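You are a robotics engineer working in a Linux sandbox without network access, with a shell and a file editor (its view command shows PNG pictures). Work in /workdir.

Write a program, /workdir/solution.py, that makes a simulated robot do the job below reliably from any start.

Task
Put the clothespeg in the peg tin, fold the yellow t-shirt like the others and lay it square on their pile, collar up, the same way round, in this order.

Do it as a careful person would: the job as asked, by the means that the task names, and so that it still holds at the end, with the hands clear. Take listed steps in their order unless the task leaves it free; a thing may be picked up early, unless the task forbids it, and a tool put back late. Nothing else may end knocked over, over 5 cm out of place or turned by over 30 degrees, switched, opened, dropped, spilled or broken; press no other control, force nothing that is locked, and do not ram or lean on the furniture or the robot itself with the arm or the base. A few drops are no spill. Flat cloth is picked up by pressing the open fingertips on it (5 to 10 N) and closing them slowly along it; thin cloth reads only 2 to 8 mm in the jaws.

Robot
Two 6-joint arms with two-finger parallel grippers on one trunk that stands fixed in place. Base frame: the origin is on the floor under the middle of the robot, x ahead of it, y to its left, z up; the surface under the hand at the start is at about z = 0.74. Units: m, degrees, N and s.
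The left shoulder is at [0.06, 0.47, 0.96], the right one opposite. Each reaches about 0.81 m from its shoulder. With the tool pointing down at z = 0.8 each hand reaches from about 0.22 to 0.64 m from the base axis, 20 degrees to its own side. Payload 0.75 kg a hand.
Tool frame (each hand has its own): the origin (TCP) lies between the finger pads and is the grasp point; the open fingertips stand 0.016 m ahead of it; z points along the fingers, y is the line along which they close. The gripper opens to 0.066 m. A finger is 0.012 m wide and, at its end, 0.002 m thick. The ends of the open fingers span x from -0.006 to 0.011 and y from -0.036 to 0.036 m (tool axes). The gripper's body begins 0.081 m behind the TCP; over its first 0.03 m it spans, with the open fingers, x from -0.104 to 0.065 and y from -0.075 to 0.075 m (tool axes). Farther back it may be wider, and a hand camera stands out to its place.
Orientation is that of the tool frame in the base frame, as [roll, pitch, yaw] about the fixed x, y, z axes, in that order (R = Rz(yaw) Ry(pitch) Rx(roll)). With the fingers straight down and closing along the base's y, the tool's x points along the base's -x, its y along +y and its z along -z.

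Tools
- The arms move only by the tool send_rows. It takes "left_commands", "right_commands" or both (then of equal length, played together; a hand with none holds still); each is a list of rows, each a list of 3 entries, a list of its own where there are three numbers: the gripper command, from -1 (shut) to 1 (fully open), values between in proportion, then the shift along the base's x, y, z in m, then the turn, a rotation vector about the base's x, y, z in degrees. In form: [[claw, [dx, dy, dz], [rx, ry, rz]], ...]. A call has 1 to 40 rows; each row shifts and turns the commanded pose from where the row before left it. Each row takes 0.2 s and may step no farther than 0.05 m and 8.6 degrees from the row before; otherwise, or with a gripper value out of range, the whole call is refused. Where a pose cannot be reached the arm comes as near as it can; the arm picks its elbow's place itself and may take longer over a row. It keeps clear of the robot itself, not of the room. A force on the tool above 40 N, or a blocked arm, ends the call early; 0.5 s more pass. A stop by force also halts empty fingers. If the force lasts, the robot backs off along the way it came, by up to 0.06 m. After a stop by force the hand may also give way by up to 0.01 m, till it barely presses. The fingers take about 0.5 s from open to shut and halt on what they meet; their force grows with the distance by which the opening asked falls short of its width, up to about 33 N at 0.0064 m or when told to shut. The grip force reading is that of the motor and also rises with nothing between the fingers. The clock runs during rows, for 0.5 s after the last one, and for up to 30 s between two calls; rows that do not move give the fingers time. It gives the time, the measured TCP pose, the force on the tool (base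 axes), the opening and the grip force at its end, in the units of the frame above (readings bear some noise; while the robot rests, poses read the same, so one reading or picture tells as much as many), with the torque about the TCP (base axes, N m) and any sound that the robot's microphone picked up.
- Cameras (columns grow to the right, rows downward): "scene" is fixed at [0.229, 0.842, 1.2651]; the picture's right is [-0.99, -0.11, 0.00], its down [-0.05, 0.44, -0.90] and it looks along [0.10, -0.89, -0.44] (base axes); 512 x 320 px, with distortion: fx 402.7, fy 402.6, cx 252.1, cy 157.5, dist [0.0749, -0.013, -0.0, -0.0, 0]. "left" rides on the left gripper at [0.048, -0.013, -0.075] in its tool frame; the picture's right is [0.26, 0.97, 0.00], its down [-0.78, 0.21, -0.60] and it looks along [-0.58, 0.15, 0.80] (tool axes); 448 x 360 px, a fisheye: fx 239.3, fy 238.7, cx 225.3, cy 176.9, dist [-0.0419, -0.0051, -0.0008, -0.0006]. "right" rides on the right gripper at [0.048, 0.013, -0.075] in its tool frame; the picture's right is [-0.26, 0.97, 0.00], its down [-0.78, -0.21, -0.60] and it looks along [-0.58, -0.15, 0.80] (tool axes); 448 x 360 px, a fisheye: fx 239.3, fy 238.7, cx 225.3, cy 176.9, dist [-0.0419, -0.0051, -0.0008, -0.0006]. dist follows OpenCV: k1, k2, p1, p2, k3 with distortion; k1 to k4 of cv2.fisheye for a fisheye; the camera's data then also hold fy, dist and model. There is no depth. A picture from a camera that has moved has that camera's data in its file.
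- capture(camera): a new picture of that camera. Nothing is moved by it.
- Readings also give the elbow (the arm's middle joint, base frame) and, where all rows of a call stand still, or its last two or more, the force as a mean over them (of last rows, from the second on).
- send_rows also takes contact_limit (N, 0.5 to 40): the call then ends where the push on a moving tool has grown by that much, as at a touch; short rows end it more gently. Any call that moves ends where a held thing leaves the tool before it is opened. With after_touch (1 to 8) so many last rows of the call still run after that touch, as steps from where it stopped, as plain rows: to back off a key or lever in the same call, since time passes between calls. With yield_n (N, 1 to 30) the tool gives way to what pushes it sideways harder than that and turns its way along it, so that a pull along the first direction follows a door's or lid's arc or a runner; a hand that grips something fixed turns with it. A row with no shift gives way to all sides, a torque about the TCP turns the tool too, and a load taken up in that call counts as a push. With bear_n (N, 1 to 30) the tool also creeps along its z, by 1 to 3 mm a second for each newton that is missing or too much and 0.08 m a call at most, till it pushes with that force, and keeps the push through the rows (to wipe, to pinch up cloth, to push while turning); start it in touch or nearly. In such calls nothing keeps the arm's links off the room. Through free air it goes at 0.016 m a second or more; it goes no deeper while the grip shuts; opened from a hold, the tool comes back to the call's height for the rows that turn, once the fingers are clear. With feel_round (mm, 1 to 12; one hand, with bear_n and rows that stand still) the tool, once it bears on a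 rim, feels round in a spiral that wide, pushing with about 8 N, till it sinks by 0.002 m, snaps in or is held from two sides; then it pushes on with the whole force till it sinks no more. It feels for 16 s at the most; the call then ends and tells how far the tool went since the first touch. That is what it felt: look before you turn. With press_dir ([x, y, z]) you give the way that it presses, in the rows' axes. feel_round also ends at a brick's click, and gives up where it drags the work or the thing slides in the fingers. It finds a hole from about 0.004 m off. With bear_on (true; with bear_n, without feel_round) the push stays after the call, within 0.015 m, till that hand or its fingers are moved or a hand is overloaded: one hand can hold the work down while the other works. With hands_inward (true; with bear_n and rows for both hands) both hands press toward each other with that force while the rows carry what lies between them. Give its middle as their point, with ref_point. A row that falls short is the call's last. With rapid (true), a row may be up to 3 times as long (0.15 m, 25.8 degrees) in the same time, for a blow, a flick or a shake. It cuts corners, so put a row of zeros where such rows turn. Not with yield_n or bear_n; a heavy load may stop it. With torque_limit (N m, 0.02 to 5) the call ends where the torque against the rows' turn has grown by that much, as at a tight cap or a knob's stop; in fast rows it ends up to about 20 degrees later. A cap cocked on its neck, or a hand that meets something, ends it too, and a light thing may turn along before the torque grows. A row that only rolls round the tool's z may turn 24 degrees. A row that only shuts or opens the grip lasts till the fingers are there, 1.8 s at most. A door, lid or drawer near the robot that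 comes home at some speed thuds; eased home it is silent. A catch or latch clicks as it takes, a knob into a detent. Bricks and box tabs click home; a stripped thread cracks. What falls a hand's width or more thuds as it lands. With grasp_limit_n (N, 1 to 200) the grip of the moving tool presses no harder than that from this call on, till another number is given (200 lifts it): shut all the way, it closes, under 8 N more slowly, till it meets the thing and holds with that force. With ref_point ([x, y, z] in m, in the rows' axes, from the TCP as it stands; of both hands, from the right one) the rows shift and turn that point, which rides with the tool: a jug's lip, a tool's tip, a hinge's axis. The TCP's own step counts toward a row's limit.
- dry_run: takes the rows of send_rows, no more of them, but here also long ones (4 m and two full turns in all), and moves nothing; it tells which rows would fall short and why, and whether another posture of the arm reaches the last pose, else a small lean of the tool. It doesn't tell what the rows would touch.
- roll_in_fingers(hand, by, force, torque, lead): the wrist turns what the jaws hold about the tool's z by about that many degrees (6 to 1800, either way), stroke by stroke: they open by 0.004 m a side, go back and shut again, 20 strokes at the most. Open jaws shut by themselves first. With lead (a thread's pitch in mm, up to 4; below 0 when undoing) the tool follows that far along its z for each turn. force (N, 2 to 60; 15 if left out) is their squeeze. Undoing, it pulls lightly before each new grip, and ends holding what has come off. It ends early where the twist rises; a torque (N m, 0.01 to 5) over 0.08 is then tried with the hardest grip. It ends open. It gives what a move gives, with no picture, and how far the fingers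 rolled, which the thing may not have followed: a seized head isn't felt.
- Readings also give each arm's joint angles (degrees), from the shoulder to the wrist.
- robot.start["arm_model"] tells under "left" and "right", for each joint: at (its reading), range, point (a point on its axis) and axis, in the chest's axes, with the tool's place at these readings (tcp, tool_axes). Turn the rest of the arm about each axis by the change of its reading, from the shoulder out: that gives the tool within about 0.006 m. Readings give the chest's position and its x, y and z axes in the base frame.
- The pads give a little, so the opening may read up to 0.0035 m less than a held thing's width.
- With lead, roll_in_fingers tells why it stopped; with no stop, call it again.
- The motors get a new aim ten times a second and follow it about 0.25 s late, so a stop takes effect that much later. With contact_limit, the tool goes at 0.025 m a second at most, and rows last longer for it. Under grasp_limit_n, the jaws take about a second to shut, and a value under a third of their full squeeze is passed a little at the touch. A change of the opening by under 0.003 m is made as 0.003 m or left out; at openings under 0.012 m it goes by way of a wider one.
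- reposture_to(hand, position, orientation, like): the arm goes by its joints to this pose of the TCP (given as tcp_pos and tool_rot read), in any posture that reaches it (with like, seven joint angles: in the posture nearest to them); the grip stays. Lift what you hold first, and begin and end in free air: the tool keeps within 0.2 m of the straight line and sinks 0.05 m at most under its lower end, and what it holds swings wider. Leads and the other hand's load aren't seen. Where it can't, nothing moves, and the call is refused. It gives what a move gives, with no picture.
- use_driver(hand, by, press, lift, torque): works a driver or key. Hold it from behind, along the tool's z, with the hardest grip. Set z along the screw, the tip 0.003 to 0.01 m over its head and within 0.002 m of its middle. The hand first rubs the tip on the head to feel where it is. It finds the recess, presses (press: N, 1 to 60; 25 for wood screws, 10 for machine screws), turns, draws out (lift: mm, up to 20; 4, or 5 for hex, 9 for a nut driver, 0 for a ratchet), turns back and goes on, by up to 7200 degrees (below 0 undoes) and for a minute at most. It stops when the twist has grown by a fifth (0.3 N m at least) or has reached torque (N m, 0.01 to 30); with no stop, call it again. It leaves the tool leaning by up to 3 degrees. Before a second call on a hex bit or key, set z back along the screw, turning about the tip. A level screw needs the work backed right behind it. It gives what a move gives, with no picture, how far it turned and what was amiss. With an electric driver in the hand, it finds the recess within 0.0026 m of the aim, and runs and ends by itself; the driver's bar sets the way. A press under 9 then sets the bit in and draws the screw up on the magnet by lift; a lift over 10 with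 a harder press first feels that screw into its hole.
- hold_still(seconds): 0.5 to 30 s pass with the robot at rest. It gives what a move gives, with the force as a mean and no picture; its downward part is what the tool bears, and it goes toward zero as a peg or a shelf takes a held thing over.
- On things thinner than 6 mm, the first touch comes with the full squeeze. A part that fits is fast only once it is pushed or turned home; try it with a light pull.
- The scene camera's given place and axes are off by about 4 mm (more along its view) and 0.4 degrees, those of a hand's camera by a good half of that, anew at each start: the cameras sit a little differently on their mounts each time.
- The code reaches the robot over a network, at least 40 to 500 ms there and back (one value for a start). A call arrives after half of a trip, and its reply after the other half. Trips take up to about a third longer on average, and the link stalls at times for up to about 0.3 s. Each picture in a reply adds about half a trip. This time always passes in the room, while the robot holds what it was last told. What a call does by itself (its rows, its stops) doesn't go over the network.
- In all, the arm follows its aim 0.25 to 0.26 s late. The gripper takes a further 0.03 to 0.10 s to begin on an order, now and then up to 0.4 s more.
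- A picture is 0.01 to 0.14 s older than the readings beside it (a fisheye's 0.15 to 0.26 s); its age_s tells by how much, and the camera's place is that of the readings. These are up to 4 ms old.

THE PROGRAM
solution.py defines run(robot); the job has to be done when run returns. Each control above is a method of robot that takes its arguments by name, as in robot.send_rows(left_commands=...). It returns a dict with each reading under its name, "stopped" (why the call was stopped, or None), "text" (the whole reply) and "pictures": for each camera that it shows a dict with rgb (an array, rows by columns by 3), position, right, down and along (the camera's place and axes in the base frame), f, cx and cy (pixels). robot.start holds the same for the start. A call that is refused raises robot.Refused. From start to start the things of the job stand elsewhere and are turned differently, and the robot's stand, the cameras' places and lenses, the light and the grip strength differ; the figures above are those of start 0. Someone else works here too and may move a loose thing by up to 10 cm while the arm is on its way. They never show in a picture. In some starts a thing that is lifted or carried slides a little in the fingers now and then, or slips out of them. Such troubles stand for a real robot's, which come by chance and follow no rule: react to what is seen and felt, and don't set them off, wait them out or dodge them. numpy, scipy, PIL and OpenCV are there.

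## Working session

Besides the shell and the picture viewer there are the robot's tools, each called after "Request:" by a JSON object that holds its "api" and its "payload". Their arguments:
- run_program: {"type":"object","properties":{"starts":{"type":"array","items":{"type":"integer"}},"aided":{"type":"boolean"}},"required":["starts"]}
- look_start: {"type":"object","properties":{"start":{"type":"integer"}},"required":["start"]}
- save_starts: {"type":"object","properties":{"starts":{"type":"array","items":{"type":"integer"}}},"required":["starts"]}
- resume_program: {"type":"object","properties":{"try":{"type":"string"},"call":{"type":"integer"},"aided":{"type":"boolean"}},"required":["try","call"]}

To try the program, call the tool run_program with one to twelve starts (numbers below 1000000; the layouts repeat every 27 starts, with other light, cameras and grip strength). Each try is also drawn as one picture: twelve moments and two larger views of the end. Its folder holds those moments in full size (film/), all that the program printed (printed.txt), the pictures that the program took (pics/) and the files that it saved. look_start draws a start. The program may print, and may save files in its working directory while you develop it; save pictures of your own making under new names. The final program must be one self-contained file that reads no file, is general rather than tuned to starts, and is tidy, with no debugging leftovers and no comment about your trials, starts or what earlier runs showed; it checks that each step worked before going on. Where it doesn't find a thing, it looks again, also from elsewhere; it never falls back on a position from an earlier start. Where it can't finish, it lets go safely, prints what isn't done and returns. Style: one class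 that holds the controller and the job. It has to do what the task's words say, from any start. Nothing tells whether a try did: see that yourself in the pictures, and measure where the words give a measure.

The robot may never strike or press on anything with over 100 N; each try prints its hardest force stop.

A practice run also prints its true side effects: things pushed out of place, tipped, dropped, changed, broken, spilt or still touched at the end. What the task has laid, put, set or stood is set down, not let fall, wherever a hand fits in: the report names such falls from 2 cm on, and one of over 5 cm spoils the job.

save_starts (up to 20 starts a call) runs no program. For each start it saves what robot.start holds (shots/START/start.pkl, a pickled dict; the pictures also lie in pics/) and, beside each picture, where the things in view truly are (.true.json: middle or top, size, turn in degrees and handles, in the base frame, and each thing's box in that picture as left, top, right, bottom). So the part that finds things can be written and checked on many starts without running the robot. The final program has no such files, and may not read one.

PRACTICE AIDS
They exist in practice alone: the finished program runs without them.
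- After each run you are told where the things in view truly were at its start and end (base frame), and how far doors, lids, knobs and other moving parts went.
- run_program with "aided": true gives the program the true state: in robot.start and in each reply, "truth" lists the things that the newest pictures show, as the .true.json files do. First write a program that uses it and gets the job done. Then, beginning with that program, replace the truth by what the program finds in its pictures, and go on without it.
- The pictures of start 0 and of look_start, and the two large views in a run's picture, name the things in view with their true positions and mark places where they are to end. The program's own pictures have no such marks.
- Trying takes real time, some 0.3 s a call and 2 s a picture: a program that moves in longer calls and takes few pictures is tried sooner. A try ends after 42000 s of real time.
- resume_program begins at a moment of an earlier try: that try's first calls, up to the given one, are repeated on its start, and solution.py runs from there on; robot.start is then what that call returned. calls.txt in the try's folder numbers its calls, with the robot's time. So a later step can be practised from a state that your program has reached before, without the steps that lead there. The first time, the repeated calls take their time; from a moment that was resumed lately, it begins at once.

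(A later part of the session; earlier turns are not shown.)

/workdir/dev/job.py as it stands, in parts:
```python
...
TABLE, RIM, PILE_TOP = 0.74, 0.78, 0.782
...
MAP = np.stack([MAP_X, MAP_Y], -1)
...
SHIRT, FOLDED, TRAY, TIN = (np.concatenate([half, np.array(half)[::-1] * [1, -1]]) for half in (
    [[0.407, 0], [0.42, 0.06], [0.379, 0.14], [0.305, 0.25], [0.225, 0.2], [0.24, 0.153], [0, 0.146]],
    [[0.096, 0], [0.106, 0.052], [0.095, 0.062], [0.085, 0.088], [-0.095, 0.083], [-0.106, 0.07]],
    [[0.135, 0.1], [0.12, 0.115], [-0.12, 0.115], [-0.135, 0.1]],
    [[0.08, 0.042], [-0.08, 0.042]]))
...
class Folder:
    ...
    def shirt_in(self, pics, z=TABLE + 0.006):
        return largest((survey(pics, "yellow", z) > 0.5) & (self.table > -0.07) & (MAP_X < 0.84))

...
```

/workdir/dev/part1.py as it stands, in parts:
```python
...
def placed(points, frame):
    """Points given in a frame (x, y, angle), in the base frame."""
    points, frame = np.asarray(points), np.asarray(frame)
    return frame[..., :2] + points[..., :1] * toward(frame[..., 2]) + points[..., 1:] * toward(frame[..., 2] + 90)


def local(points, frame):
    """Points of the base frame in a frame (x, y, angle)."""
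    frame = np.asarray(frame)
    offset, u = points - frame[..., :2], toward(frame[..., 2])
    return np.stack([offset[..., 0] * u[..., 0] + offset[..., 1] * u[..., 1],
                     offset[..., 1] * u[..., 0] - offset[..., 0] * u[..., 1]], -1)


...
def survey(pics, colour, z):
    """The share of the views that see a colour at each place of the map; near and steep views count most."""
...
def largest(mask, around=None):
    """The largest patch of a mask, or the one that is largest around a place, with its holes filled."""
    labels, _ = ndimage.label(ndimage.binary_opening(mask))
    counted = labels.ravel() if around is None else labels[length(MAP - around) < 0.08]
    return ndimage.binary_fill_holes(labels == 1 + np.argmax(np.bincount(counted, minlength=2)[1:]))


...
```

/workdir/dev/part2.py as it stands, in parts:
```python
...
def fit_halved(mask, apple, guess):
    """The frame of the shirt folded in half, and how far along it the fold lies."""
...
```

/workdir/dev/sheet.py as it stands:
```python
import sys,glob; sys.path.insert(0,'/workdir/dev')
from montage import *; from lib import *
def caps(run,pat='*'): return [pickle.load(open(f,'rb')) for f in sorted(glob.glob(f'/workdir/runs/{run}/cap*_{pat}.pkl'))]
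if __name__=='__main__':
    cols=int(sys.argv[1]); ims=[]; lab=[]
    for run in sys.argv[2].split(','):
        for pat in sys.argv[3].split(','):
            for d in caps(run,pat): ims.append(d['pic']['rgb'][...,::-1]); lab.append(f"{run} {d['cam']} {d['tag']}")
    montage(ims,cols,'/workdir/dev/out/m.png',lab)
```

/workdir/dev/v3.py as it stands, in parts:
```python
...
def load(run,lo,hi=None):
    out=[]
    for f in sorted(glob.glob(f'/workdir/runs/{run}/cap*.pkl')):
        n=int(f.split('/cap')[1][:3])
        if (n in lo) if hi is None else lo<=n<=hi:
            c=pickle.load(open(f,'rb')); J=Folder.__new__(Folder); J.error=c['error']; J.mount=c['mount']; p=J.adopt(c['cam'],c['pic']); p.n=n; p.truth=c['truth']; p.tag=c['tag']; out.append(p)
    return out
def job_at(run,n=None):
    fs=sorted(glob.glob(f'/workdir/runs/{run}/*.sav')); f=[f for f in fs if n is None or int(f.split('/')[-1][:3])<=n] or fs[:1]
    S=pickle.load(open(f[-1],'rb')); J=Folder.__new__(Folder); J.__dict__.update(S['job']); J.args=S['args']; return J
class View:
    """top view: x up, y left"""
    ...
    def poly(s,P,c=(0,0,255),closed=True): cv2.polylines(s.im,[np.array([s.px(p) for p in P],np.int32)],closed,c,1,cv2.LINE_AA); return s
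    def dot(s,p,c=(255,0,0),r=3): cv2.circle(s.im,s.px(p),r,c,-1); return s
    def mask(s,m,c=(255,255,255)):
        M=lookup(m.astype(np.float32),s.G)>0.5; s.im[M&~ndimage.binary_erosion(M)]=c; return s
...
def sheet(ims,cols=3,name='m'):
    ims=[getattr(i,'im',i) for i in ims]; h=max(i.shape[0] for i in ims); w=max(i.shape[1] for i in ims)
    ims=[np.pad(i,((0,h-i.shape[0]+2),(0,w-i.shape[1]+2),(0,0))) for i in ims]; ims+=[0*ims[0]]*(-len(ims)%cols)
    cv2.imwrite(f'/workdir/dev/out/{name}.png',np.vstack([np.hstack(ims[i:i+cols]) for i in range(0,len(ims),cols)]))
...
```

```bash
cd /workdir/runs; head -c 1500 022_start12/calls.txt; echo; sed -n 133,140p 022_start12/calls.txt | cut -c1-300; cat ../dev/stiff.py | head -30; python3 - <<'E'
import pickle,glob
S=pickle.load(open('/workdir/runs/022_start12/185_drape.sav','rb'))
print(S['job']['state'])
E
```

```text
1 1.4 s send_rows
2 1.8 s capture
3 2.4 s capture
4 5.9 s send_rows
5 6.3 s capture
6 6.8 s capture
7 10.9 s send_rows
8 11.4 s capture
9 11.9 s capture
10 14.4 s send_rows
11 14.9 s capture
12 15.5 s capture
13 19.2 s send_rows
14 19.7 s capture
15 20.3 s capture
16 20.9 s capture
17 34.6 s send_rows
18 35.1 s capture
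19 37.0 s send_rows
20 37.4 s capture
21 45.6 s send_rows
22 46.1 s capture
23 49.1 s send_rows
24 51.1 s send_rows
25 55.5 s send_rows
26 57.0 s send_rows
27 58.7 s send_rows
28 61.4 s send_rows
29 61.9 s capture
30 64.0 s send_rows
31 64.3 s capture
32 68.1 s send_rows
33 68.5 s capture
34 70.4 s send_rows
35 70.8 s capture
36 72.7 s send_rows
37 74.1 s send_rows
38 74.5 s capture
39 76.4 s send_rows
40 76.8 s capture
41 79.3 s send_rows
42 81.8 s send_rows
43 83.5 s send_rows
44 85.6 s send_rows
45 86.7 s send_rows
46 88.9 s send_rows
47 89.3 s capture
48 91.3 s send_rows
49 91.7 s capture
50 94.5 s send_rows
51 95.0 s capture
52 95.5 s capture
53 97.2 s send_rows
54 97.6 s capture
55 98.2 s capture
56 98.8 s capture
57 101.4 s send_rows
58 101.8 s capture
59 103.8 s send_rows
60 104.1 s capture
61 107.0 s send_rows
62 110.5 s send_rows
63 115.2 s send_rows
64 118.2 s send_rows
65 121.0 s send_rows
66 121.4 s capture
67 123.4 s send_rows
68 123.9 s capture
69 126.5 s send_rows
70 128.5 s send_rows
71 129.7 s send_rows
72 133.4 s send_rows
73 137.1 s send_rows
74 139.5 s send_rows
75 139.9 s capture
76 141.7 s send_rows
77 142.1 s capture
78 145.5 s send_rows
133 257.7 s send_rows
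134 259.2 s send_rows
135 260.5 s send_rows
136 261.9 s send_rows
137 263.1 s send_rows
138 264.4 s send_rows
139 265.5 s send_rows
140 267.2 s send_rows
from sheet import *
def moves(run):
    f=open(f'/workdir/runs/{run}/moves.pkl','rb'); out=[]
    while True:
        try: out.append(pickle.load(f))
        except EOFError: return out
def jac(h,q):
    p,R=fk(h,q); J=np.zeros((6,6))
    for j in range(6):
        d=q.copy(); d[j]+=1e-6; p2,R2=fk(h,d); J[:3,j]=(p2-p)/1e-6; J[3:,j]=Rot.from_matrix(R2@R.T).as_rotvec()/1e-6
    return J
if __name__=='__main__':
  for run in('007_start22','007_start4'):
    for h in SIDE:
        E=[];Tq=[];D=[];tags=[]
        prev=None
        for m in moves(run):
            q=joints(m['state'],h); qc=ik(h,m['p'][h],m['R'][h])
            if h in m['rows'] and prev is not None:
                r=m['rows'][h][-1]; qp=ik(h,m['p'][h]-r[1],Rot.from_rotvec(-np.array(r[2]),degrees=True).as_matrix()@m['R'][h])
                E.append(np.degrees(qc-q)); Tq.append(jac(h,q).T@np.r_[m['state'][h+'_contact_force'],m['state'][h+'_torque']]); D.append(np.degrees(qc-qp)); tags.append(m['tag'])
            prev=q
        E,Tq,D=map(np.array,(E,Tq,D)); free=np.isin(tags,['rand','hover','look'])
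        print(run,h)
        for j in range(6):
            A=np.c_[-Tq[:,j],np.ones(len(E))]; k=np.linalg.lstsq(A,E[:,j],rcond=None)[0]
            s=free&(abs(D[:,j])>0.3); B=np.c_[np.sign(D[s,j]),np.ones(s.sum())]; b=np.linalg.lstsq(B,E[s,j],rcond=None)[0]
            print('  j%d deg/Nm %.2f off %.2f res %.2f | band %.2f off %.2f res %.2f raw %.2f'%(j,*k,np.std(E[:,j]-A@k),*b,np.std(E[s,j]-B@b),np.std(E[s,j])))
{'stopped': None, 'text': "clock: 347.3\nleft_tcp_pos: [0.3412, 0.4154, 1.0437]\nleft_tool_rot: [-178.0, 0.8, 155.8]\nleft_contact_force: [0.2, 0.5, -0.3]\nleft_torque: [0.01, -0.02, 0.04]\nleft_gripper_width: 0.066\nleft_gripper_force: 0.1\nleft_joint angles: [9.4, -13.8, 0.0, 108.1, 2.2, 85.5, -15.0]\nleft_elbow: [0.0462, 0.4721, 1.2659]\nright_tcp_pos: [0.4116, -0.2099, 1.0573]\nright_tool_rot: [179.3, -0.7, -124.8]\nright_contact_force: [4.9, 3.7, 2.4]\nright_torque: [-0.03, 0.02, -0.04]\nright_gripper_width: 0.066\nright_gripper_force: 0.1\nright_joint angles: [36.3, 16.4, 0.0, 68.7, 0.5, 95.9, -18.9]\nright_elbow: [0.174, -0.386, 1.231]\nright joints allow a turn about the tool's z of: [190.0, -150.0]\nchest position: [0.0, -0.0, 0.9598]\nchest axes: [[1.0, 0.0, 0.0], [0.0, 1.0, 0.0], [0.0, 0.0, 1.0]]", 'clock': 347.3, 'left_tcp_pos': [0.3412, 0.4154, 1.0437], 'left_tool_rot': [-178.0, 0.8, 155.8], 'left_contact_force': [0.2, 0.5, -0.3], 'left_torque': [0.01, -0.02, 0.04], 'left_gripper_width': 0.066, 'left_gripper_force': 0.1, 'left_joint angles': [9.4, -13.8, 0.0, 108.1, 2.2, 85.5, -15.0], 'left_elbow': [0.0462, 0.4721, 1.2659], 'right_tcp_pos': [0.4116, -0.2099, 1.0573], 'right_tool_rot': [179.3, -0.7, -124.8], 'right_contact_force': [4.9, 3.7, 2.4], 'right_torque': [-0.03, 0.02, -0.04], 'right_gripper_width': 0.066, 'right_gripper_force': 0.1, 'right_joint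 angles': [36.3, 16.4, 0.0, 68.7, 0.5, 95.9, -18.9], 'right_elbow': [0.174, -0.386, 1.231], "right joints allow a turn about the tool's z of": [190.0, -150.0], 'chest position': [0.0, -0.0, 0.9598], 'chest axes': [[1.0, 0.0, 0.0], [0.0, 1.0, 0.0], [0.0, 0.0, 1.0]], 'truth': [{'name': 'clothespeg', 'centre': [0.623, -0.49, 0.752], 'size': [0.111, 0.016, 0.016], 'yaw': 52.0, 'tilt': 0, 'foot_top_z': [0.744, 0.76]}, {'name': 'wash tin', 'top': [0.624, -0.492, 0.744], 'size': [0.154, 0.079], 'yaw': -127.0}, {'name': 'yellow t-shirt', 'centre': [0.442, 0.114, 0.751], 'corners': [[0.292, 0.177, 0.753], [0.248, 0.072, 0.749], [0.585, 0.015, 0.757], [0.599, 0.185, 0.762]], 'top_z': 0.776, 'own_corners': [[0.3, 0.152, 0.741], [0.56, 0.146, 0.741], [0.615, 0.094, 0.762], [0.3, 0.092, 0.774]], 'lies_open': 0.43, 'neck': [0.447, 0.208, 0.742]}, {'name': 'folded green t-shirt', 'centre': [0.472, -0.141, 0.771], 'size': [0.189, 0.229, 0.021], 'yaw': 12.0, 'tilt': 0, 'foot_top_z': [0.761, 0.782]}, {'name': 'washing tray', 'centre': [0.412, 0.478, 0.76], 'size': [0.23, 0.27, 0.04], 'yaw': -90.0, 'tilt': 0, 'foot_top_z': [0.74, 0.78]}, {'name': 'folded blue t-shirt', 'centre': [0.468, -0.134, 0.75], 'size': [0.189, 0.229, 0.021], 'yaw': 11.0, 'tilt': 0, 'foot_top_z': [0.738, 0.762]}]}
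```

```bash
cd /workdir/dev; python3 stiff.py 2>&1 | tail -32; grep -n "push \[" ../runs/022_start12/log.txt | grep -v "best_push\|> push" | sed -n 45,140p | sed 's/stops so far.*//; s/| l \[0.34[^|]*//' | cut -c1-150
```

```text
007_start22 left
  j0 deg/Nm 0.79 off 0.26 res 0.87 | band 0.58 off -0.00 res 0.59 raw 0.82
  j1 deg/Nm 0.32 off -0.45 res 1.19 | band 0.44 off -0.94 res 0.76 raw 0.85
  j2 deg/Nm -0.09 off 1.01 res 2.54 | band 0.16 off 2.11 res 0.78 raw 0.79
  j3 deg/Nm -0.39 off -0.79 res 0.92 | band 0.01 off -0.11 res 1.01 raw 1.01
  j4 deg/Nm 0.15 off -1.18 res 2.06 | band 0.13 off -1.43 res 0.92 raw 0.93
  j5 deg/Nm 0.06 off 0.28 res 0.89 | band 0.34 off -0.34 res 0.72 raw 0.79
007_start22 right
  j0 deg/Nm 0.64 off 0.27 res 0.27 | band 0.13 off 0.22 res 0.28 raw 0.31
  j1 deg/Nm 0.32 off -1.08 res 1.03 | band 0.59 off -1.43 res 0.89 raw 1.05
  j2 deg/Nm -0.07 off 1.53 res 1.49 | band 0.30 off 2.28 res 1.39 raw 1.42
  j3 deg/Nm 1.30 off -1.03 res 0.70 | band 0.13 off -0.69 res 0.51 raw 0.53
  j4 deg/Nm 0.12 off -1.87 res 1.08 | band 0.73 off -2.22 res 0.76 raw 1.04
  j5 deg/Nm 2.83 off 0.58 res 0.93 | band 0.45 off 0.07 res 0.62 raw 0.77
007_start4 left
  j0 deg/Nm 0.57 off 0.29 res 0.50 | band 0.36 off 0.09 res 0.48 raw 0.60
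  j1 deg/Nm 0.30 off 0.23 res 0.83 | band 0.54 off -0.23 res 0.62 raw 0.76
  j2 deg/Nm -0.17 off -1.47 res 1.89 | band 0.31 off -0.41 res 1.49 raw 1.51
  j3 deg/Nm 2.67 off -0.85 res 1.28 | band -0.07 off 0.11 res 0.84 raw 0.84
  j4 deg/Nm -0.14 off 0.25 res 1.18 | band 0.13 off -0.01 res 0.92 raw 0.93
  j5 deg/Nm 1.50 off 0.85 res 1.30 | band 0.21 off -0.13 res 0.46 raw 0.50
007_start4 right
  j0 deg/Nm 0.56 off 0.37 res 0.31 | band 0.19 off 0.40 res 0.36 raw 0.40
  j1 deg/Nm 0.35 off -0.18 res 1.02 | band 0.70 off -0.48 res 0.64 raw 0.92
  j2 deg/Nm -0.29 off -0.02 res 1.56 | band 0.43 off 0.79 res 1.04 raw 1.12
  j3 deg/Nm 1.08 off -0.87 res 0.52 | band -0.00 off -0.63 res 0.68 raw 0.68
  j4 deg/Nm 0.09 off -0.93 res 1.17 | band 0.30 off -1.17 res 0.92 raw 0.97
  j5 deg/Nm 3.07 off 0.64 res 0.60 | band 0.36 off 0.43 res 0.69 raw 0.78
197:#233 return_pile.push [454.7 s,18 rows,real 10/2113]  | r [0.562,-0.401,0.753] e[9,-3,7] lean 23 F[0,0,3] w65.5 
198:#234 return_pile.push [456.1 s,2 rows,real 4/2117]  | r [0.56,-0.341,0.752] e[14,-27,5] lean 22 F[-7,-6,8] w65.5 
199:#235 return_pile.push [457.9 s,4 rows,real 32/2149]  | r [0.576,-0.39,0.884] e[3,-4,-15] lean 30 F[1,0,-3] w65.6 
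213:#240 return_pile.push [468.8 s,18 rows,real 18/2189]  | r [0.563,-0.392,0.753] e[9,-6,5] lean 23 F[1,0,0] w65.6 
214:#241 return_pile.push [470.1 s,2 rows,real 11/2200]  | r [0.559,-0.332,0.753] e[10,-21,4] lean 23 F[-6,-4,5] w65.5 
215:#242 return_pile.push [471.8 s,4 rows,real 54/2254]  | r [0.577,-0.381,0.884] e[5,-2,-16] lean 31 F[0,1,-1] w65.6 
226:#247 return_pile.push [482.8 s,18 rows,real 15/2296]  | r [0.56,-0.38,0.753] e[6,-4,3] lean 23 F[-1,0,5] w65.1 
227:#248 return_pile.push [484.2 s,2 rows,real 4/2301]  | r [0.554,-0.333,0.753] e[15,-32,4] lean 23 F[-3,-5,5] w65.3 
228:#249 return_pile.push [485.9 s,4 rows,real 6/2306]  | r [0.569,-0.382,0.884] e[2,-3,-16] lean 31 F[0,0,-3] w65.6 
238:#254 return_pile.push [496.7 s,18 rows,real 18/2347]  | r [0.562,-0.38,0.753] e[8,-5,6] lean 23 F[1,0,2] w65.6 
239:#255 return_pile.push [498.0 s,2 rows,real 5/2353]  | r [0.555,-0.333,0.753] e[11,-16,4] lean 23 F[0,0,3] w65.5 
240:#256 return_pile.push [499.9 s,4 rows,real 47/2400]  | r [0.571,-0.382,0.884] e[4,-1,-18] lean 31 F[1,1,-2] w65.6 
251:#261 return_pile.push [509.6 s,12 rows,real 14/2438]  | r [0.401,-0.095,0.752] e[6,-4,5] lean 30 F[1,0,1] w65.6 
252:#262 return_pile.push [511.0 s,2 rows,real 14/2452]  | r [0.408,-0.142,0.752] e[-5,11,3] lean 29 F[2,12,4] w65.3 
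253:#263 return_pile.push [512.7 s,4 rows,real 37/2489]  | r [0.392,-0.094,0.884] e[8,-10,-16] lean 31 F[0,0,-2] w65.6 
264:#268 return_pile.push [522.7 s,11 rows,real 9/2519]  | r [0.429,-0.094,0.752] e[7,-5,4] lean 25 F[1,1,1] w65.6 
265:#269 return_pile.push [523.9 s,2 rows,real 8/2527]  | r [0.43,-0.149,0.752] e[-3,12,3] lean 29 F[3,12,5] w65.3 
266:#270 return_pile.push [525.6 s,4 rows,real 30/2557]  | r [0.422,-0.1,0.884] e[7,-11,-16] lean 32 F[0,0,-1] w65.6 
277:#275 return_pile.push [535.6 s,11 rows,real 13/2592]  | r [0.486,-0.105,0.753] e[6,-5,4] lean 17 F[-2,-1,2] w65.6 
278:#276 return_pile.push [537.5 s,4 rows,real 31/2623]  | r [0.526,-0.181,0.753] e[4,-4,3] lean 22 F[-6,-4,1] w65.6 
279:#277 return_pile.push [539.3 s,4 rows,real 40/2663]  | r [0.556,-0.255,0.753] e[1,7,3] lean 21 F[-6,-1,3] w65.8 
280:#278 return_pile.push [541.0 s,4 rows,real 51/2714]  | r [0.562,-0.335,0.753] e[6,-3,3] lean 25 F[-6,-2,4] w65.6 
281:#279 return_pile.push [542.7 s,4 rows,real 50/2765]  | r [0.546,-0.412,0.752] e[8,15,3] lean 29 F[11,6,3] w65.8 
282:#280 return_pile.push [544.6 s,4 rows,real 57/2822]  | r [0.505,-0.483,0.753] e[11,6,3] lean 23 F[9,3,2] w65.6 
283:#281 return_pile.push [546.4 s,4 rows,real 34/2856]  | r [0.552,-0.461,0.884] e[8,-8,-1] lean 30 F[-9,-1,1] w65.6 
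297:#286 return_pile.push [555.0 s,11 rows,real 14/2896]  | r [0.436,-0.648,0.752] e[8,-4,8] lean 30 F[1,-1,1] w65.6 
298:#287 return_pile.push [556.7 s,4 rows,real 26/2922]  | r [0.369,-0.592,0.75] e[10,-2,7] lean 30 F[4,-2,5] w65.5 
299:#288 return_pile.push [558.1 s,2 rows,real 42/2964]  | r [0.34,-0.564,0.75] e[9,-5,6] lean 30 F[2,-2,3] w65.5 
300:#289 return_pile.push [559.8 s,4 rows,real 32/2997]  | r [0.357,-0.611,0.884] e[5,1,-4] lean 32 F[0,-1,-2] w65.6 
311:#294 return_pile.push [569.2 s,14 rows,real 14/3035]  | r [0.337,-0.309,0.752] e[9,-4,10] lean 30 F[0,1,0] w65.6 
312:#295 return_pile.push [571.1 s,4 rows,real 33/3069] stopped in row 4 (right hand): the force on the tool passed its limit at 40 N (the readings ar
325:#301 return_pile.push [584.6 s,16 rows,real 13/3166]  | r [0.351,-0.318,0.752] e[-1,6,5] lean 31 F[1,1,2] w65.6 
326:#302 return_pile.push [586.3 s,4 rows,real 17/3183]  | r [0.388,-0.383,0.752] e[-5,19,4] lean 30 F[-6,6,9] w65.3 
327:#303 return_pile.push [588.0 s,4 rows,real 31/3215]  | r [0.378,-0.334,0.884] e[-4,-2,-6] lean 31 F[0,-1,-2] w65.6 
338:#308 return_pile.push [599.1 s,15 rows,real 10/3241]  | r [0.342,-0.348,0.752] e[1,5,7] lean 30 F[-2,3,9] w66.0 
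339:#309 return_pile.push [600.8 s,4 rows,real 4/3245] stopped in row 4 (right hand): the force on the tool passed its limit at 41 N (the readings are
351:#315 return_pile.push [614.4 s,16 rows,real 10/3282]  | r [0.345,-0.348,0.752] e[1,6,3] lean 31 F[0,2,4] w65.5 
352:#316 return_pile.push [616.2 s,4 rows,real 18/3299] stopped in row 4 (right hand): the force on the tool passed its limit at 40 N (the readings ar
365:#322 return_pile.push [629.1 s,14 rows,real 10/3365]  | r [0.346,-0.642,0.752] e[2,2,4] lean 29 F[-1,-1,6] w65.3 
366:#323 return_pile.push [631.0 s,4 rows,real 26/3391]  | r [0.325,-0.555,0.752] e[7,2,4] lean 30 F[1,-2,9] w65.5 
367:#324 return_pile.push [632.7 s,4 rows,real 37/3428]  | r [0.326,-0.605,0.884] e[0,9,-6] lean 31 F[-1,0,-2] w65.6 
```

```bash
cd /workdir/dev; cat > t.py <<'E'
from v3 import *
P=load('022_start12',127,132); J=job_at('022_start12',132)
m=J.shirt_in(P,TABLE+0.01); apple=m&(survey(P,'red',TABLE+0.012)>0.5)
fr,fold=fit_halved(m,MAP[apple].mean(0),90); print(fr,fold,MAP[apple].mean(0))
V=View(P,z=TABLE+0.01,xr=(0.18,0.72),yr=(-0.08,0.3),res=0.0008).mask(m).poly(placed(SHIRT,fr))
for c in P[-1].truth['yellow t-shirt']['own_corners']: V.dot(c)
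P2=load('022_start12',111,116); m2=J.shirt_in(P2)
V2=View(P2,z=TABLE+0.006,xr=(0.25,0.85),yr=(-0.25,0.35),res=0.0009).mask(m2)
print(P2[-1].truth['yellow t-shirt'])
sheet([V2,V],2)
E
python3 t.py; sed -n 1,32p ../runs/022_start12/log.txt | cut -c1-220; sed -n 112,137p ../runs/022_start12/log.txt | cut -c1-220
```

```text
[ 0.48201132 -0.19714333 98.20189958] 0.2138826289238931 [0.43930526 0.0908    ]
{'name': 'yellow t-shirt', 'centre': [0.499, 0.034, 0.744], 'corners': [[0.414, 0.281, 0.742], [0.294, -0.009, 0.742], [0.711, -0.133, 0.766], [0.707, 0.152, 0.742]], 'top_z': 0.768, 'own_corners': [[0.71, -0.129, 0.755], [0.708, 0.148, 0.751], [0.403, 0.276, 0.749], [0.443, -0.113, 0.756]], 'lies_open': 0.89, 'neck': [0.308, 0.043, 0.742]}
 > advance 
#110 advance [205.3 s,9 rows,real 6/6]  | l [0.37,0.24,1.12] e[1,-2,-1] lean 1 F[-4,2,-4] w66.0 | r [0.37,-0.1,1.12] e[-2,3,1] lean 3 F[-6,-6,-4] w66.0
#113 advance [208.1 s,3 rows,real 5/16]  | l [0.5,0.26,1.08] e[1,0,-1] lean 9 F[-5,3,-3] w66.0 | r [0.5,-0.12,1.08] e[0,2,2] lean 17 F[1,0,3] w66.0
  > return_pile [arr(220, 400)]
      read_lie <frame=[0.708, 0.024, 178.937] crease=[-0.503, 0.572, 52.063] cost=0.002 mask=arr(220, 400) depth=arr(220, 400) overlap=0.934> (cpu 1.6)
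      find_shoulders <frame=[0.719, 0.062, 182.406] spots=[[0.346, -0.08], [0.339, 0.174]]> (cpu 0.0)
      lies_open True (cpu 0.0)
  = shoulder_hold <cost=1.525 spots={left:[0.339, 0.174] right:[0.346, -0.08]} yaws={left:91.520 right:91.520} order=-1 span=0.259> (cpu 0.0)
  > halve [<cost=1.525 spots={left:[0.339, 0.174] right:[0.346, -0.08]} yaws={left:91.520 right:91.520} order=-1 span=0.259> 90]
   > pinch [{left:[0.339, 0.174] right:[0.346, -0.08]} {left:91.520 right:91.520} 0.036]
#117 halve.pinch [216.4 s,17 rows,real 12/38]  | l [0.339,0.174,0.801] e[1,0,7] lean 1 F[1,-1,1] w36.0 | r [0.346,-0.08,0.801] e[3,-3,6] lean 2 F[0,1,2] w36.0
#118 halve.pinch [218.9 s,5 rows,real 38/76]  | l [0.336,0.175,0.747] e[4,-1,11] lean 1 F[0,2,12] w4.9 | r [0.341,-0.08,0.747] e[4,1,10] lean 1 F[1,1,12] w4.8
#119 halve.pinch [220.5 s,1 rows,real 48/124]  | l [0.336,0.175,0.793] e[-3,2,-3] lean 2 F[2,-2,-3] w2.2 | r [0.341,-0.08,0.793] e[-4,-6,-8] lean 3 F[0,1,-3] w2.4
   > hoist [{left:[0.58, 0.16, 1.17] right:[0.32, 0.16, 1.17]}]
#120 halve.hoist [225.7 s,20 rows,real 128/253]  | l [0.569,0.163,1.182] e[5,-5,-21] lean 41 F[1,-1,-1] w2.2 | r [0.315,0.147,1.178] e[2,4,-14] lean 58 F[-2,-6,-4] w2.2
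#122 advance.halve [227.5 s,1 rows,real 32/297]  | l [0.57,0.198,1.163] e[6,-2,-8] lean 35 F[0,1,0] w2.2 | r [0.315,0.182,1.157] e[6,1,-11] lean 63 F[-3,-9,-4] w2.4
#123 advance.halve [230.9 s,9 rows,real 69/367]  | l [0.571,0.005,0.961] e[-2,0,-11] lean 38 F[-7,6,-1] w2.2 | r [0.32,0.0,0.964] e[-2,1,2] lean 0 F[-1,-2,-1] w2.2
#124 advance.halve [233.8 s,9 rows,real 48/415]  | l [0.58,0.188,0.78] e[-5,3,-4] lean 1 F[-8,4,1] w2.2 | r [0.317,0.18,0.777] e[3,-7,-6] lean 34 F[-3,-7,2] w2.2
#125 advance.halve [236.0 s,3 rows,real 40/455]  | l [0.58,0.188,0.86] e[-5,3,-22] lean 1 F[-1,0,-2] w30.3 | r [0.317,0.18,0.857] e[1,-6,-28] lean 32 F[0,0,-2] w30.3
  > finish [90]
   > read_halved [90]
#126 finish.read_halved [238.7 s,9 rows,real 7/462]  | l [0.37,0.24,1.12] e[7,-5,-8] lean 2 F[-1,-1,-3] w66.0 | r [0.37,-0.1,1.12] e[3,6,-11] lean 2 F[1,0,-2] w66.0
#129 finish.read_halved [241.6 s,3 rows,real 3/470]  | l [0.5,0.26,1.08] e[0,-3,-3] lean 9 F[-6,3,-3] w66.0 | r [0.5,-0.12,1.08] e[-1,2,-2] lean 16 F[-6,-6,-4] w66.0
    = read_halved <frame=[0.482, -0.197, 98.202] fold=0.214 mask=arr(220, 400) top=left> (cpu 0.6)
      true wash tin -127.0
      true yellow t-shirt [0.442,0.114,0.751] [[0.3,0.152,0.741],[0.56,0.146,0.741],[0.615,0.094,0.762],[0.3,0.092,0.774]] [0.447,0.208,0.742] 0.776 0.43
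      true washing tray [0.412,0.478,0.76] -90.0
      true folded green t-shirt [0.372,-0.459,0.771] -87.0
      true folded blue t-shirt [0.385,-0.465,0.75] -89.0
      true peg tin [0.624,-0.492,0.762] -127.0
      true clothespeg [0.623,-0.49,0.752] 52.0
   > fetch_pile [<frame=[0.482, -0.197, 98.202] fold=0.214 mask=arr(220, 400) top=left>]
     = pile_in [0.471, -0.14, 102.957] (cpu 0.2)
     = find_pile pics2 (cpu 0.2)
      true folded green t-shirt [0.472,-0.141,0.771] 12.0
      true folded blue t-shirt [0.468,-0.134,0.75] 11.0
   > drape [<frame=[0.482, -0.197, 98.202] fold=0.214 mask=arr(220, 400) top=left>]
    > pinch [{left:[0.345, 0.159] right:[0.364, 0.027]} {left:-81.798 right:-81.798} 0.060 0.742 0.010]
#186 drape.pinch [352.9 s,19 rows,real 16/833]  | l [0.344,0.163,0.802] e[3,1,6] lean 16 F[0,-1,0] w60.0 | r [0.364,0.026,0.803] e[5,-1,3] lean 2 F[0,1,1] w60.0
#187 drape.pinch [355.3 s,5 rows,real 67/900]  | l [0.339,0.164,0.746] e[5,-5,16] lean 18 F[-3,3,19] w6.5 | r [0.358,0.025,0.747] e[7,0,10] lean 3 F[2,0,11] w4.3
#188 drape.pinch [356.6 s,2 rows,real 38/938]  | l [0.339,0.164,0.794] e[-3,3,-7] lean 15 F[2,-1,-2] w6.1 | r [0.358,0.025,0.795] e[0,-9,-15] lean 1 F[3,4,-2] w3.7
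    > hoist [{left:[0.385, 0.162, 1.132] right:[0.404, 0.024, 1.132]}]
#189 drape.hoist [359.6 s,9 rows,real 93/1032]  | l [0.385,0.162,1.148] e[2,-6,-2] lean 1 F[-6,5,-5] w6.1 | r [0.4,0.015,1.145] e[2,3,-8] lean 34 F[-3,-4,-4] w3.7
    > hoist [{left:[0.409, -0.093, 1.137] right:[0.441, -0.232, 1.137]}]
#191 drape.hoist [363.4 s,9 rows,real 144/1198]  | l [0.405,-0.081,1.147] e[7,-2,-9] lean 49 F[-5,8,-5] w6.1 | r [0.441,-0.233,1.153] e[3,3,1] lean 1 F[-5,-4,-4] w3.6
#193 finish.drape [366.9 s,8 rows,real 132/1351]  | l [0.54,-0.052,0.976] e[-2,1,-11] lean 44 F[-8,8,-2] w6.1 | r [0.576,-0.203,0.981] e[-3,3,-4] lean 8 F[-7,-4,-1] w3.6
#194 finish.drape [369.7 s,8 rows,real 133/1485]  | l [0.38,-0.095,0.823] e[0,3,-4] lean 17 F[-4,7,1] w6.1 | r [0.414,-0.239,0.824] e[0,-4,-4] lean 2 F[4,3,-2] w3.6
#195 finish.drape [371.8 s,3 rows,real 98/1583]  | l [0.38,-0.095,0.903] e[-3,5,-26] lean 18 F[0,0,-2] w30.1 | r [0.414,-0.239,0.904] e[-1,-5,-7] lean 2 F[1,0,-2] w29.6
#196 advance.finish [375.1 s,12 rows,real 22/1605]  | l [0.34,0.42,1.04] e[2,-3,-1] lean 1 F[3,0,2] w66.0
#197 advance.finish [378.6 s,13 rows,real 10/1615]  | r [0.426,-0.16,1.06] e[4,-3,1] lean 1 F[-5,-4,-3] w65.6
#199 advance.finish [380.9 s,4 rows,real 5/1623]  | r [0.406,-0.229,1.06] e[4,4,-3] lean 2 F[5,3,2] w65.6
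   = flaws [] (cpu 0.2)
      true yellow t-shirt [0.46,-0.144,0.797] [[0.411,-0.085,0.795],[0.452,-0.108,0.783],[0.476,-0.155,0.782],[0.443,-0.08,0.786]] [0.455,-0.043,0.785] 0.83 0.27
      true folded green t-shirt [0.472,-0.141,0.771] 12.0
      true folded blue t-shirt [0.468,-0.134,0.75] 11.0
   = finish True (cpu 14.0)
  = advance True (cpu 17.3)
 > return_pile 
```

View /workdir/dev/out/m.png

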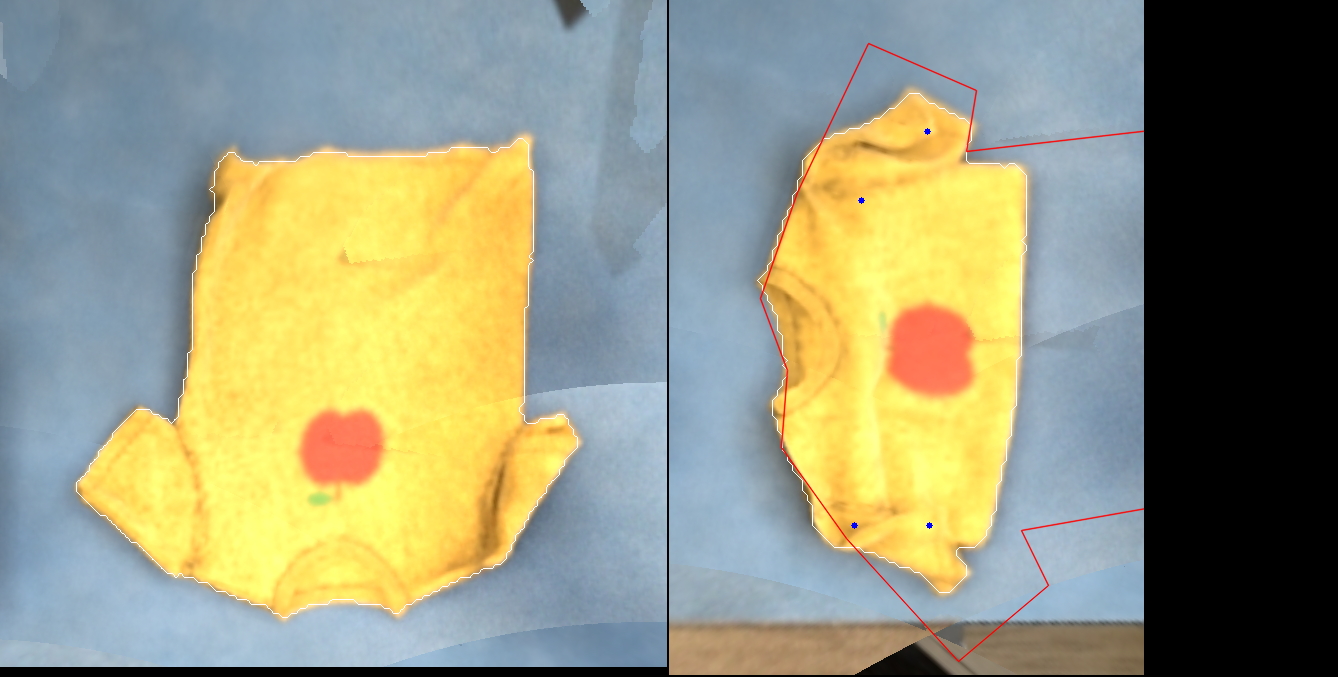

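```bash
cd /workdir/dev; cat > t.py <<'E'
from v3 import *
for n in (200,332):
    P=load('022_start12',n-2,n); T=P[-1].truth; g=T['folded green t-shirt']; y=T['yellow t-shirt']; fr=np.r_[g['centre'][:2],g['yaw']+90]
    print(n,y); 
    for k in('corners','own_corners'): print(k,np.c_[(local(np.array(y[k])[:,:2],fr)*1000).round(),np.array(y[k])[:,2]].tolist())
    print('neck',local(np.array(y['neck'][:2]),fr),'centre',local(np.array(y['centre'][:2]),fr))
    for p in P: print(' cam',local(p.position[:2],fr).round(3),p.position[2].round(3))
    for z in (0.785,0.797,0.81):
        for p in P:
            m=largest(survey([p],'yellow',z)>0.5); Q=local(MAP[m],fr); print(z,(np.percentile(Q,[0.2,99.8],0).T*1000).round().tolist(),end=' ')
        print()
E
python3 t.py; python3 - <<'E'
import json
for f in ('scene','right'):
    print(json.load(open('/workdir/start0/pics/000_%s.json'%f)).keys())
E
ls ../runs/022_start12/film | head -20
```

```text
200 {'name': 'yellow t-shirt', 'centre': [0.46, -0.144, 0.797], 'corners': [[0.532, -0.03, 0.791], [0.356, -0.063, 0.808], [0.385, -0.226, 0.807], [0.565, -0.238, 0.809]], 'top_z': 0.83, 'own_corners': [[0.411, -0.085, 0.795], [0.452, -0.108, 0.783], [0.476, -0.155, 0.782], [0.443, -0.08, 0.786]], 'lies_open': 0.27, 'neck': [0.455, -0.043, 0.785]}
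corners [[96.0, -82.0, 0.791], [100.0, 97.0, 0.808], [-65.0, 103.0, 0.807], [-114.0, -71.0, 0.809]]
own_corners [[67.0, 48.0, 0.795], [36.0, 13.0, 0.783], [-15.0, -1.0, 0.782], [66.0, 16.0, 0.786]]
neck [ 0.09939296 -0.00374684] centre [-0.0004395   0.01236151]
 cam [-0.011  0.094] 1.138
 cam [-0.092  0.119] 1.134
0.785 [[-119.0, 118.0], [-89.0, 108.0]] 0.785 [[-115.0, 110.0], [-91.0, 108.0]] 
0.797 [[-117.0, 113.0], [-83.0, 107.0]] 0.797 [[-115.0, 102.0], [-85.0, 109.0]] 
0.81 [[-112.0, 108.0], [-77.0, 107.0]] 0.81 [[-114.0, 94.0], [-76.0, 109.0]] 
332 {'name': 'yellow t-shirt', 'centre': [0.354, -0.433, 0.796], 'corners': [[0.453, -0.337, 0.814], [0.285, -0.342, 0.799], [0.245, -0.523, 0.808], [0.457, -0.523, 0.791]], 'top_z': 0.827, 'own_corners': [[0.421, -0.392, 0.795], [0.391, -0.432, 0.783], [0.342, -0.448, 0.782], [0.42, -0.426, 0.787]], 'lies_open': 0.28, 'neck': [0.456, -0.444, 0.785]}
corners [[103.0, 105.0, 0.814], [-65.0, 109.0, 0.799], [-115.0, -70.0, 0.808], [97.0, -81.0, 0.791]]
own_corners [[68.0, 52.0, 0.795], [36.0, 13.0, 0.783], [-14.0, -0.0, 0.782], [65.0, 18.0, 0.787]]
neck [ 0.10001996 -0.00223771] centre [-0.00126456  0.01408549]
 cam [-0.094  0.043] 1.135
 cam [-0.153 -0.022] 1.138
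0.785 [[-116.0, 120.0], [-83.0, 118.0]] 0.785 [[-115.0, 134.0], [-82.0, 121.0]] 
0.797 [[-115.0, 115.0], [-79.0, 114.0]] 0.797 [[-115.0, 125.0], [-80.0, 117.0]] 
0.81 [[-115.0, 107.0], [-74.0, 113.0]] 0.81 [[-115.0, 113.0], [-78.0, 112.0]] 
dict_keys(['position', 'right', 'down', 'along', 'f', 'cx', 'cy', 'fy', 'dist', 'model', 'age_s'])
dict_keys(['position', 'right', 'down', 'along', 'f', 'cx', 'cy', 'fy', 'dist', 'model', 'age_s'])
00_158s.png
01_186s.png
02_206s.png
03_226s.png
04_243s.png
05_290s.png
06_326s.png
07_364s.png
08_417s.png
09_497s.png
10_555s.png
11_643s.png
```

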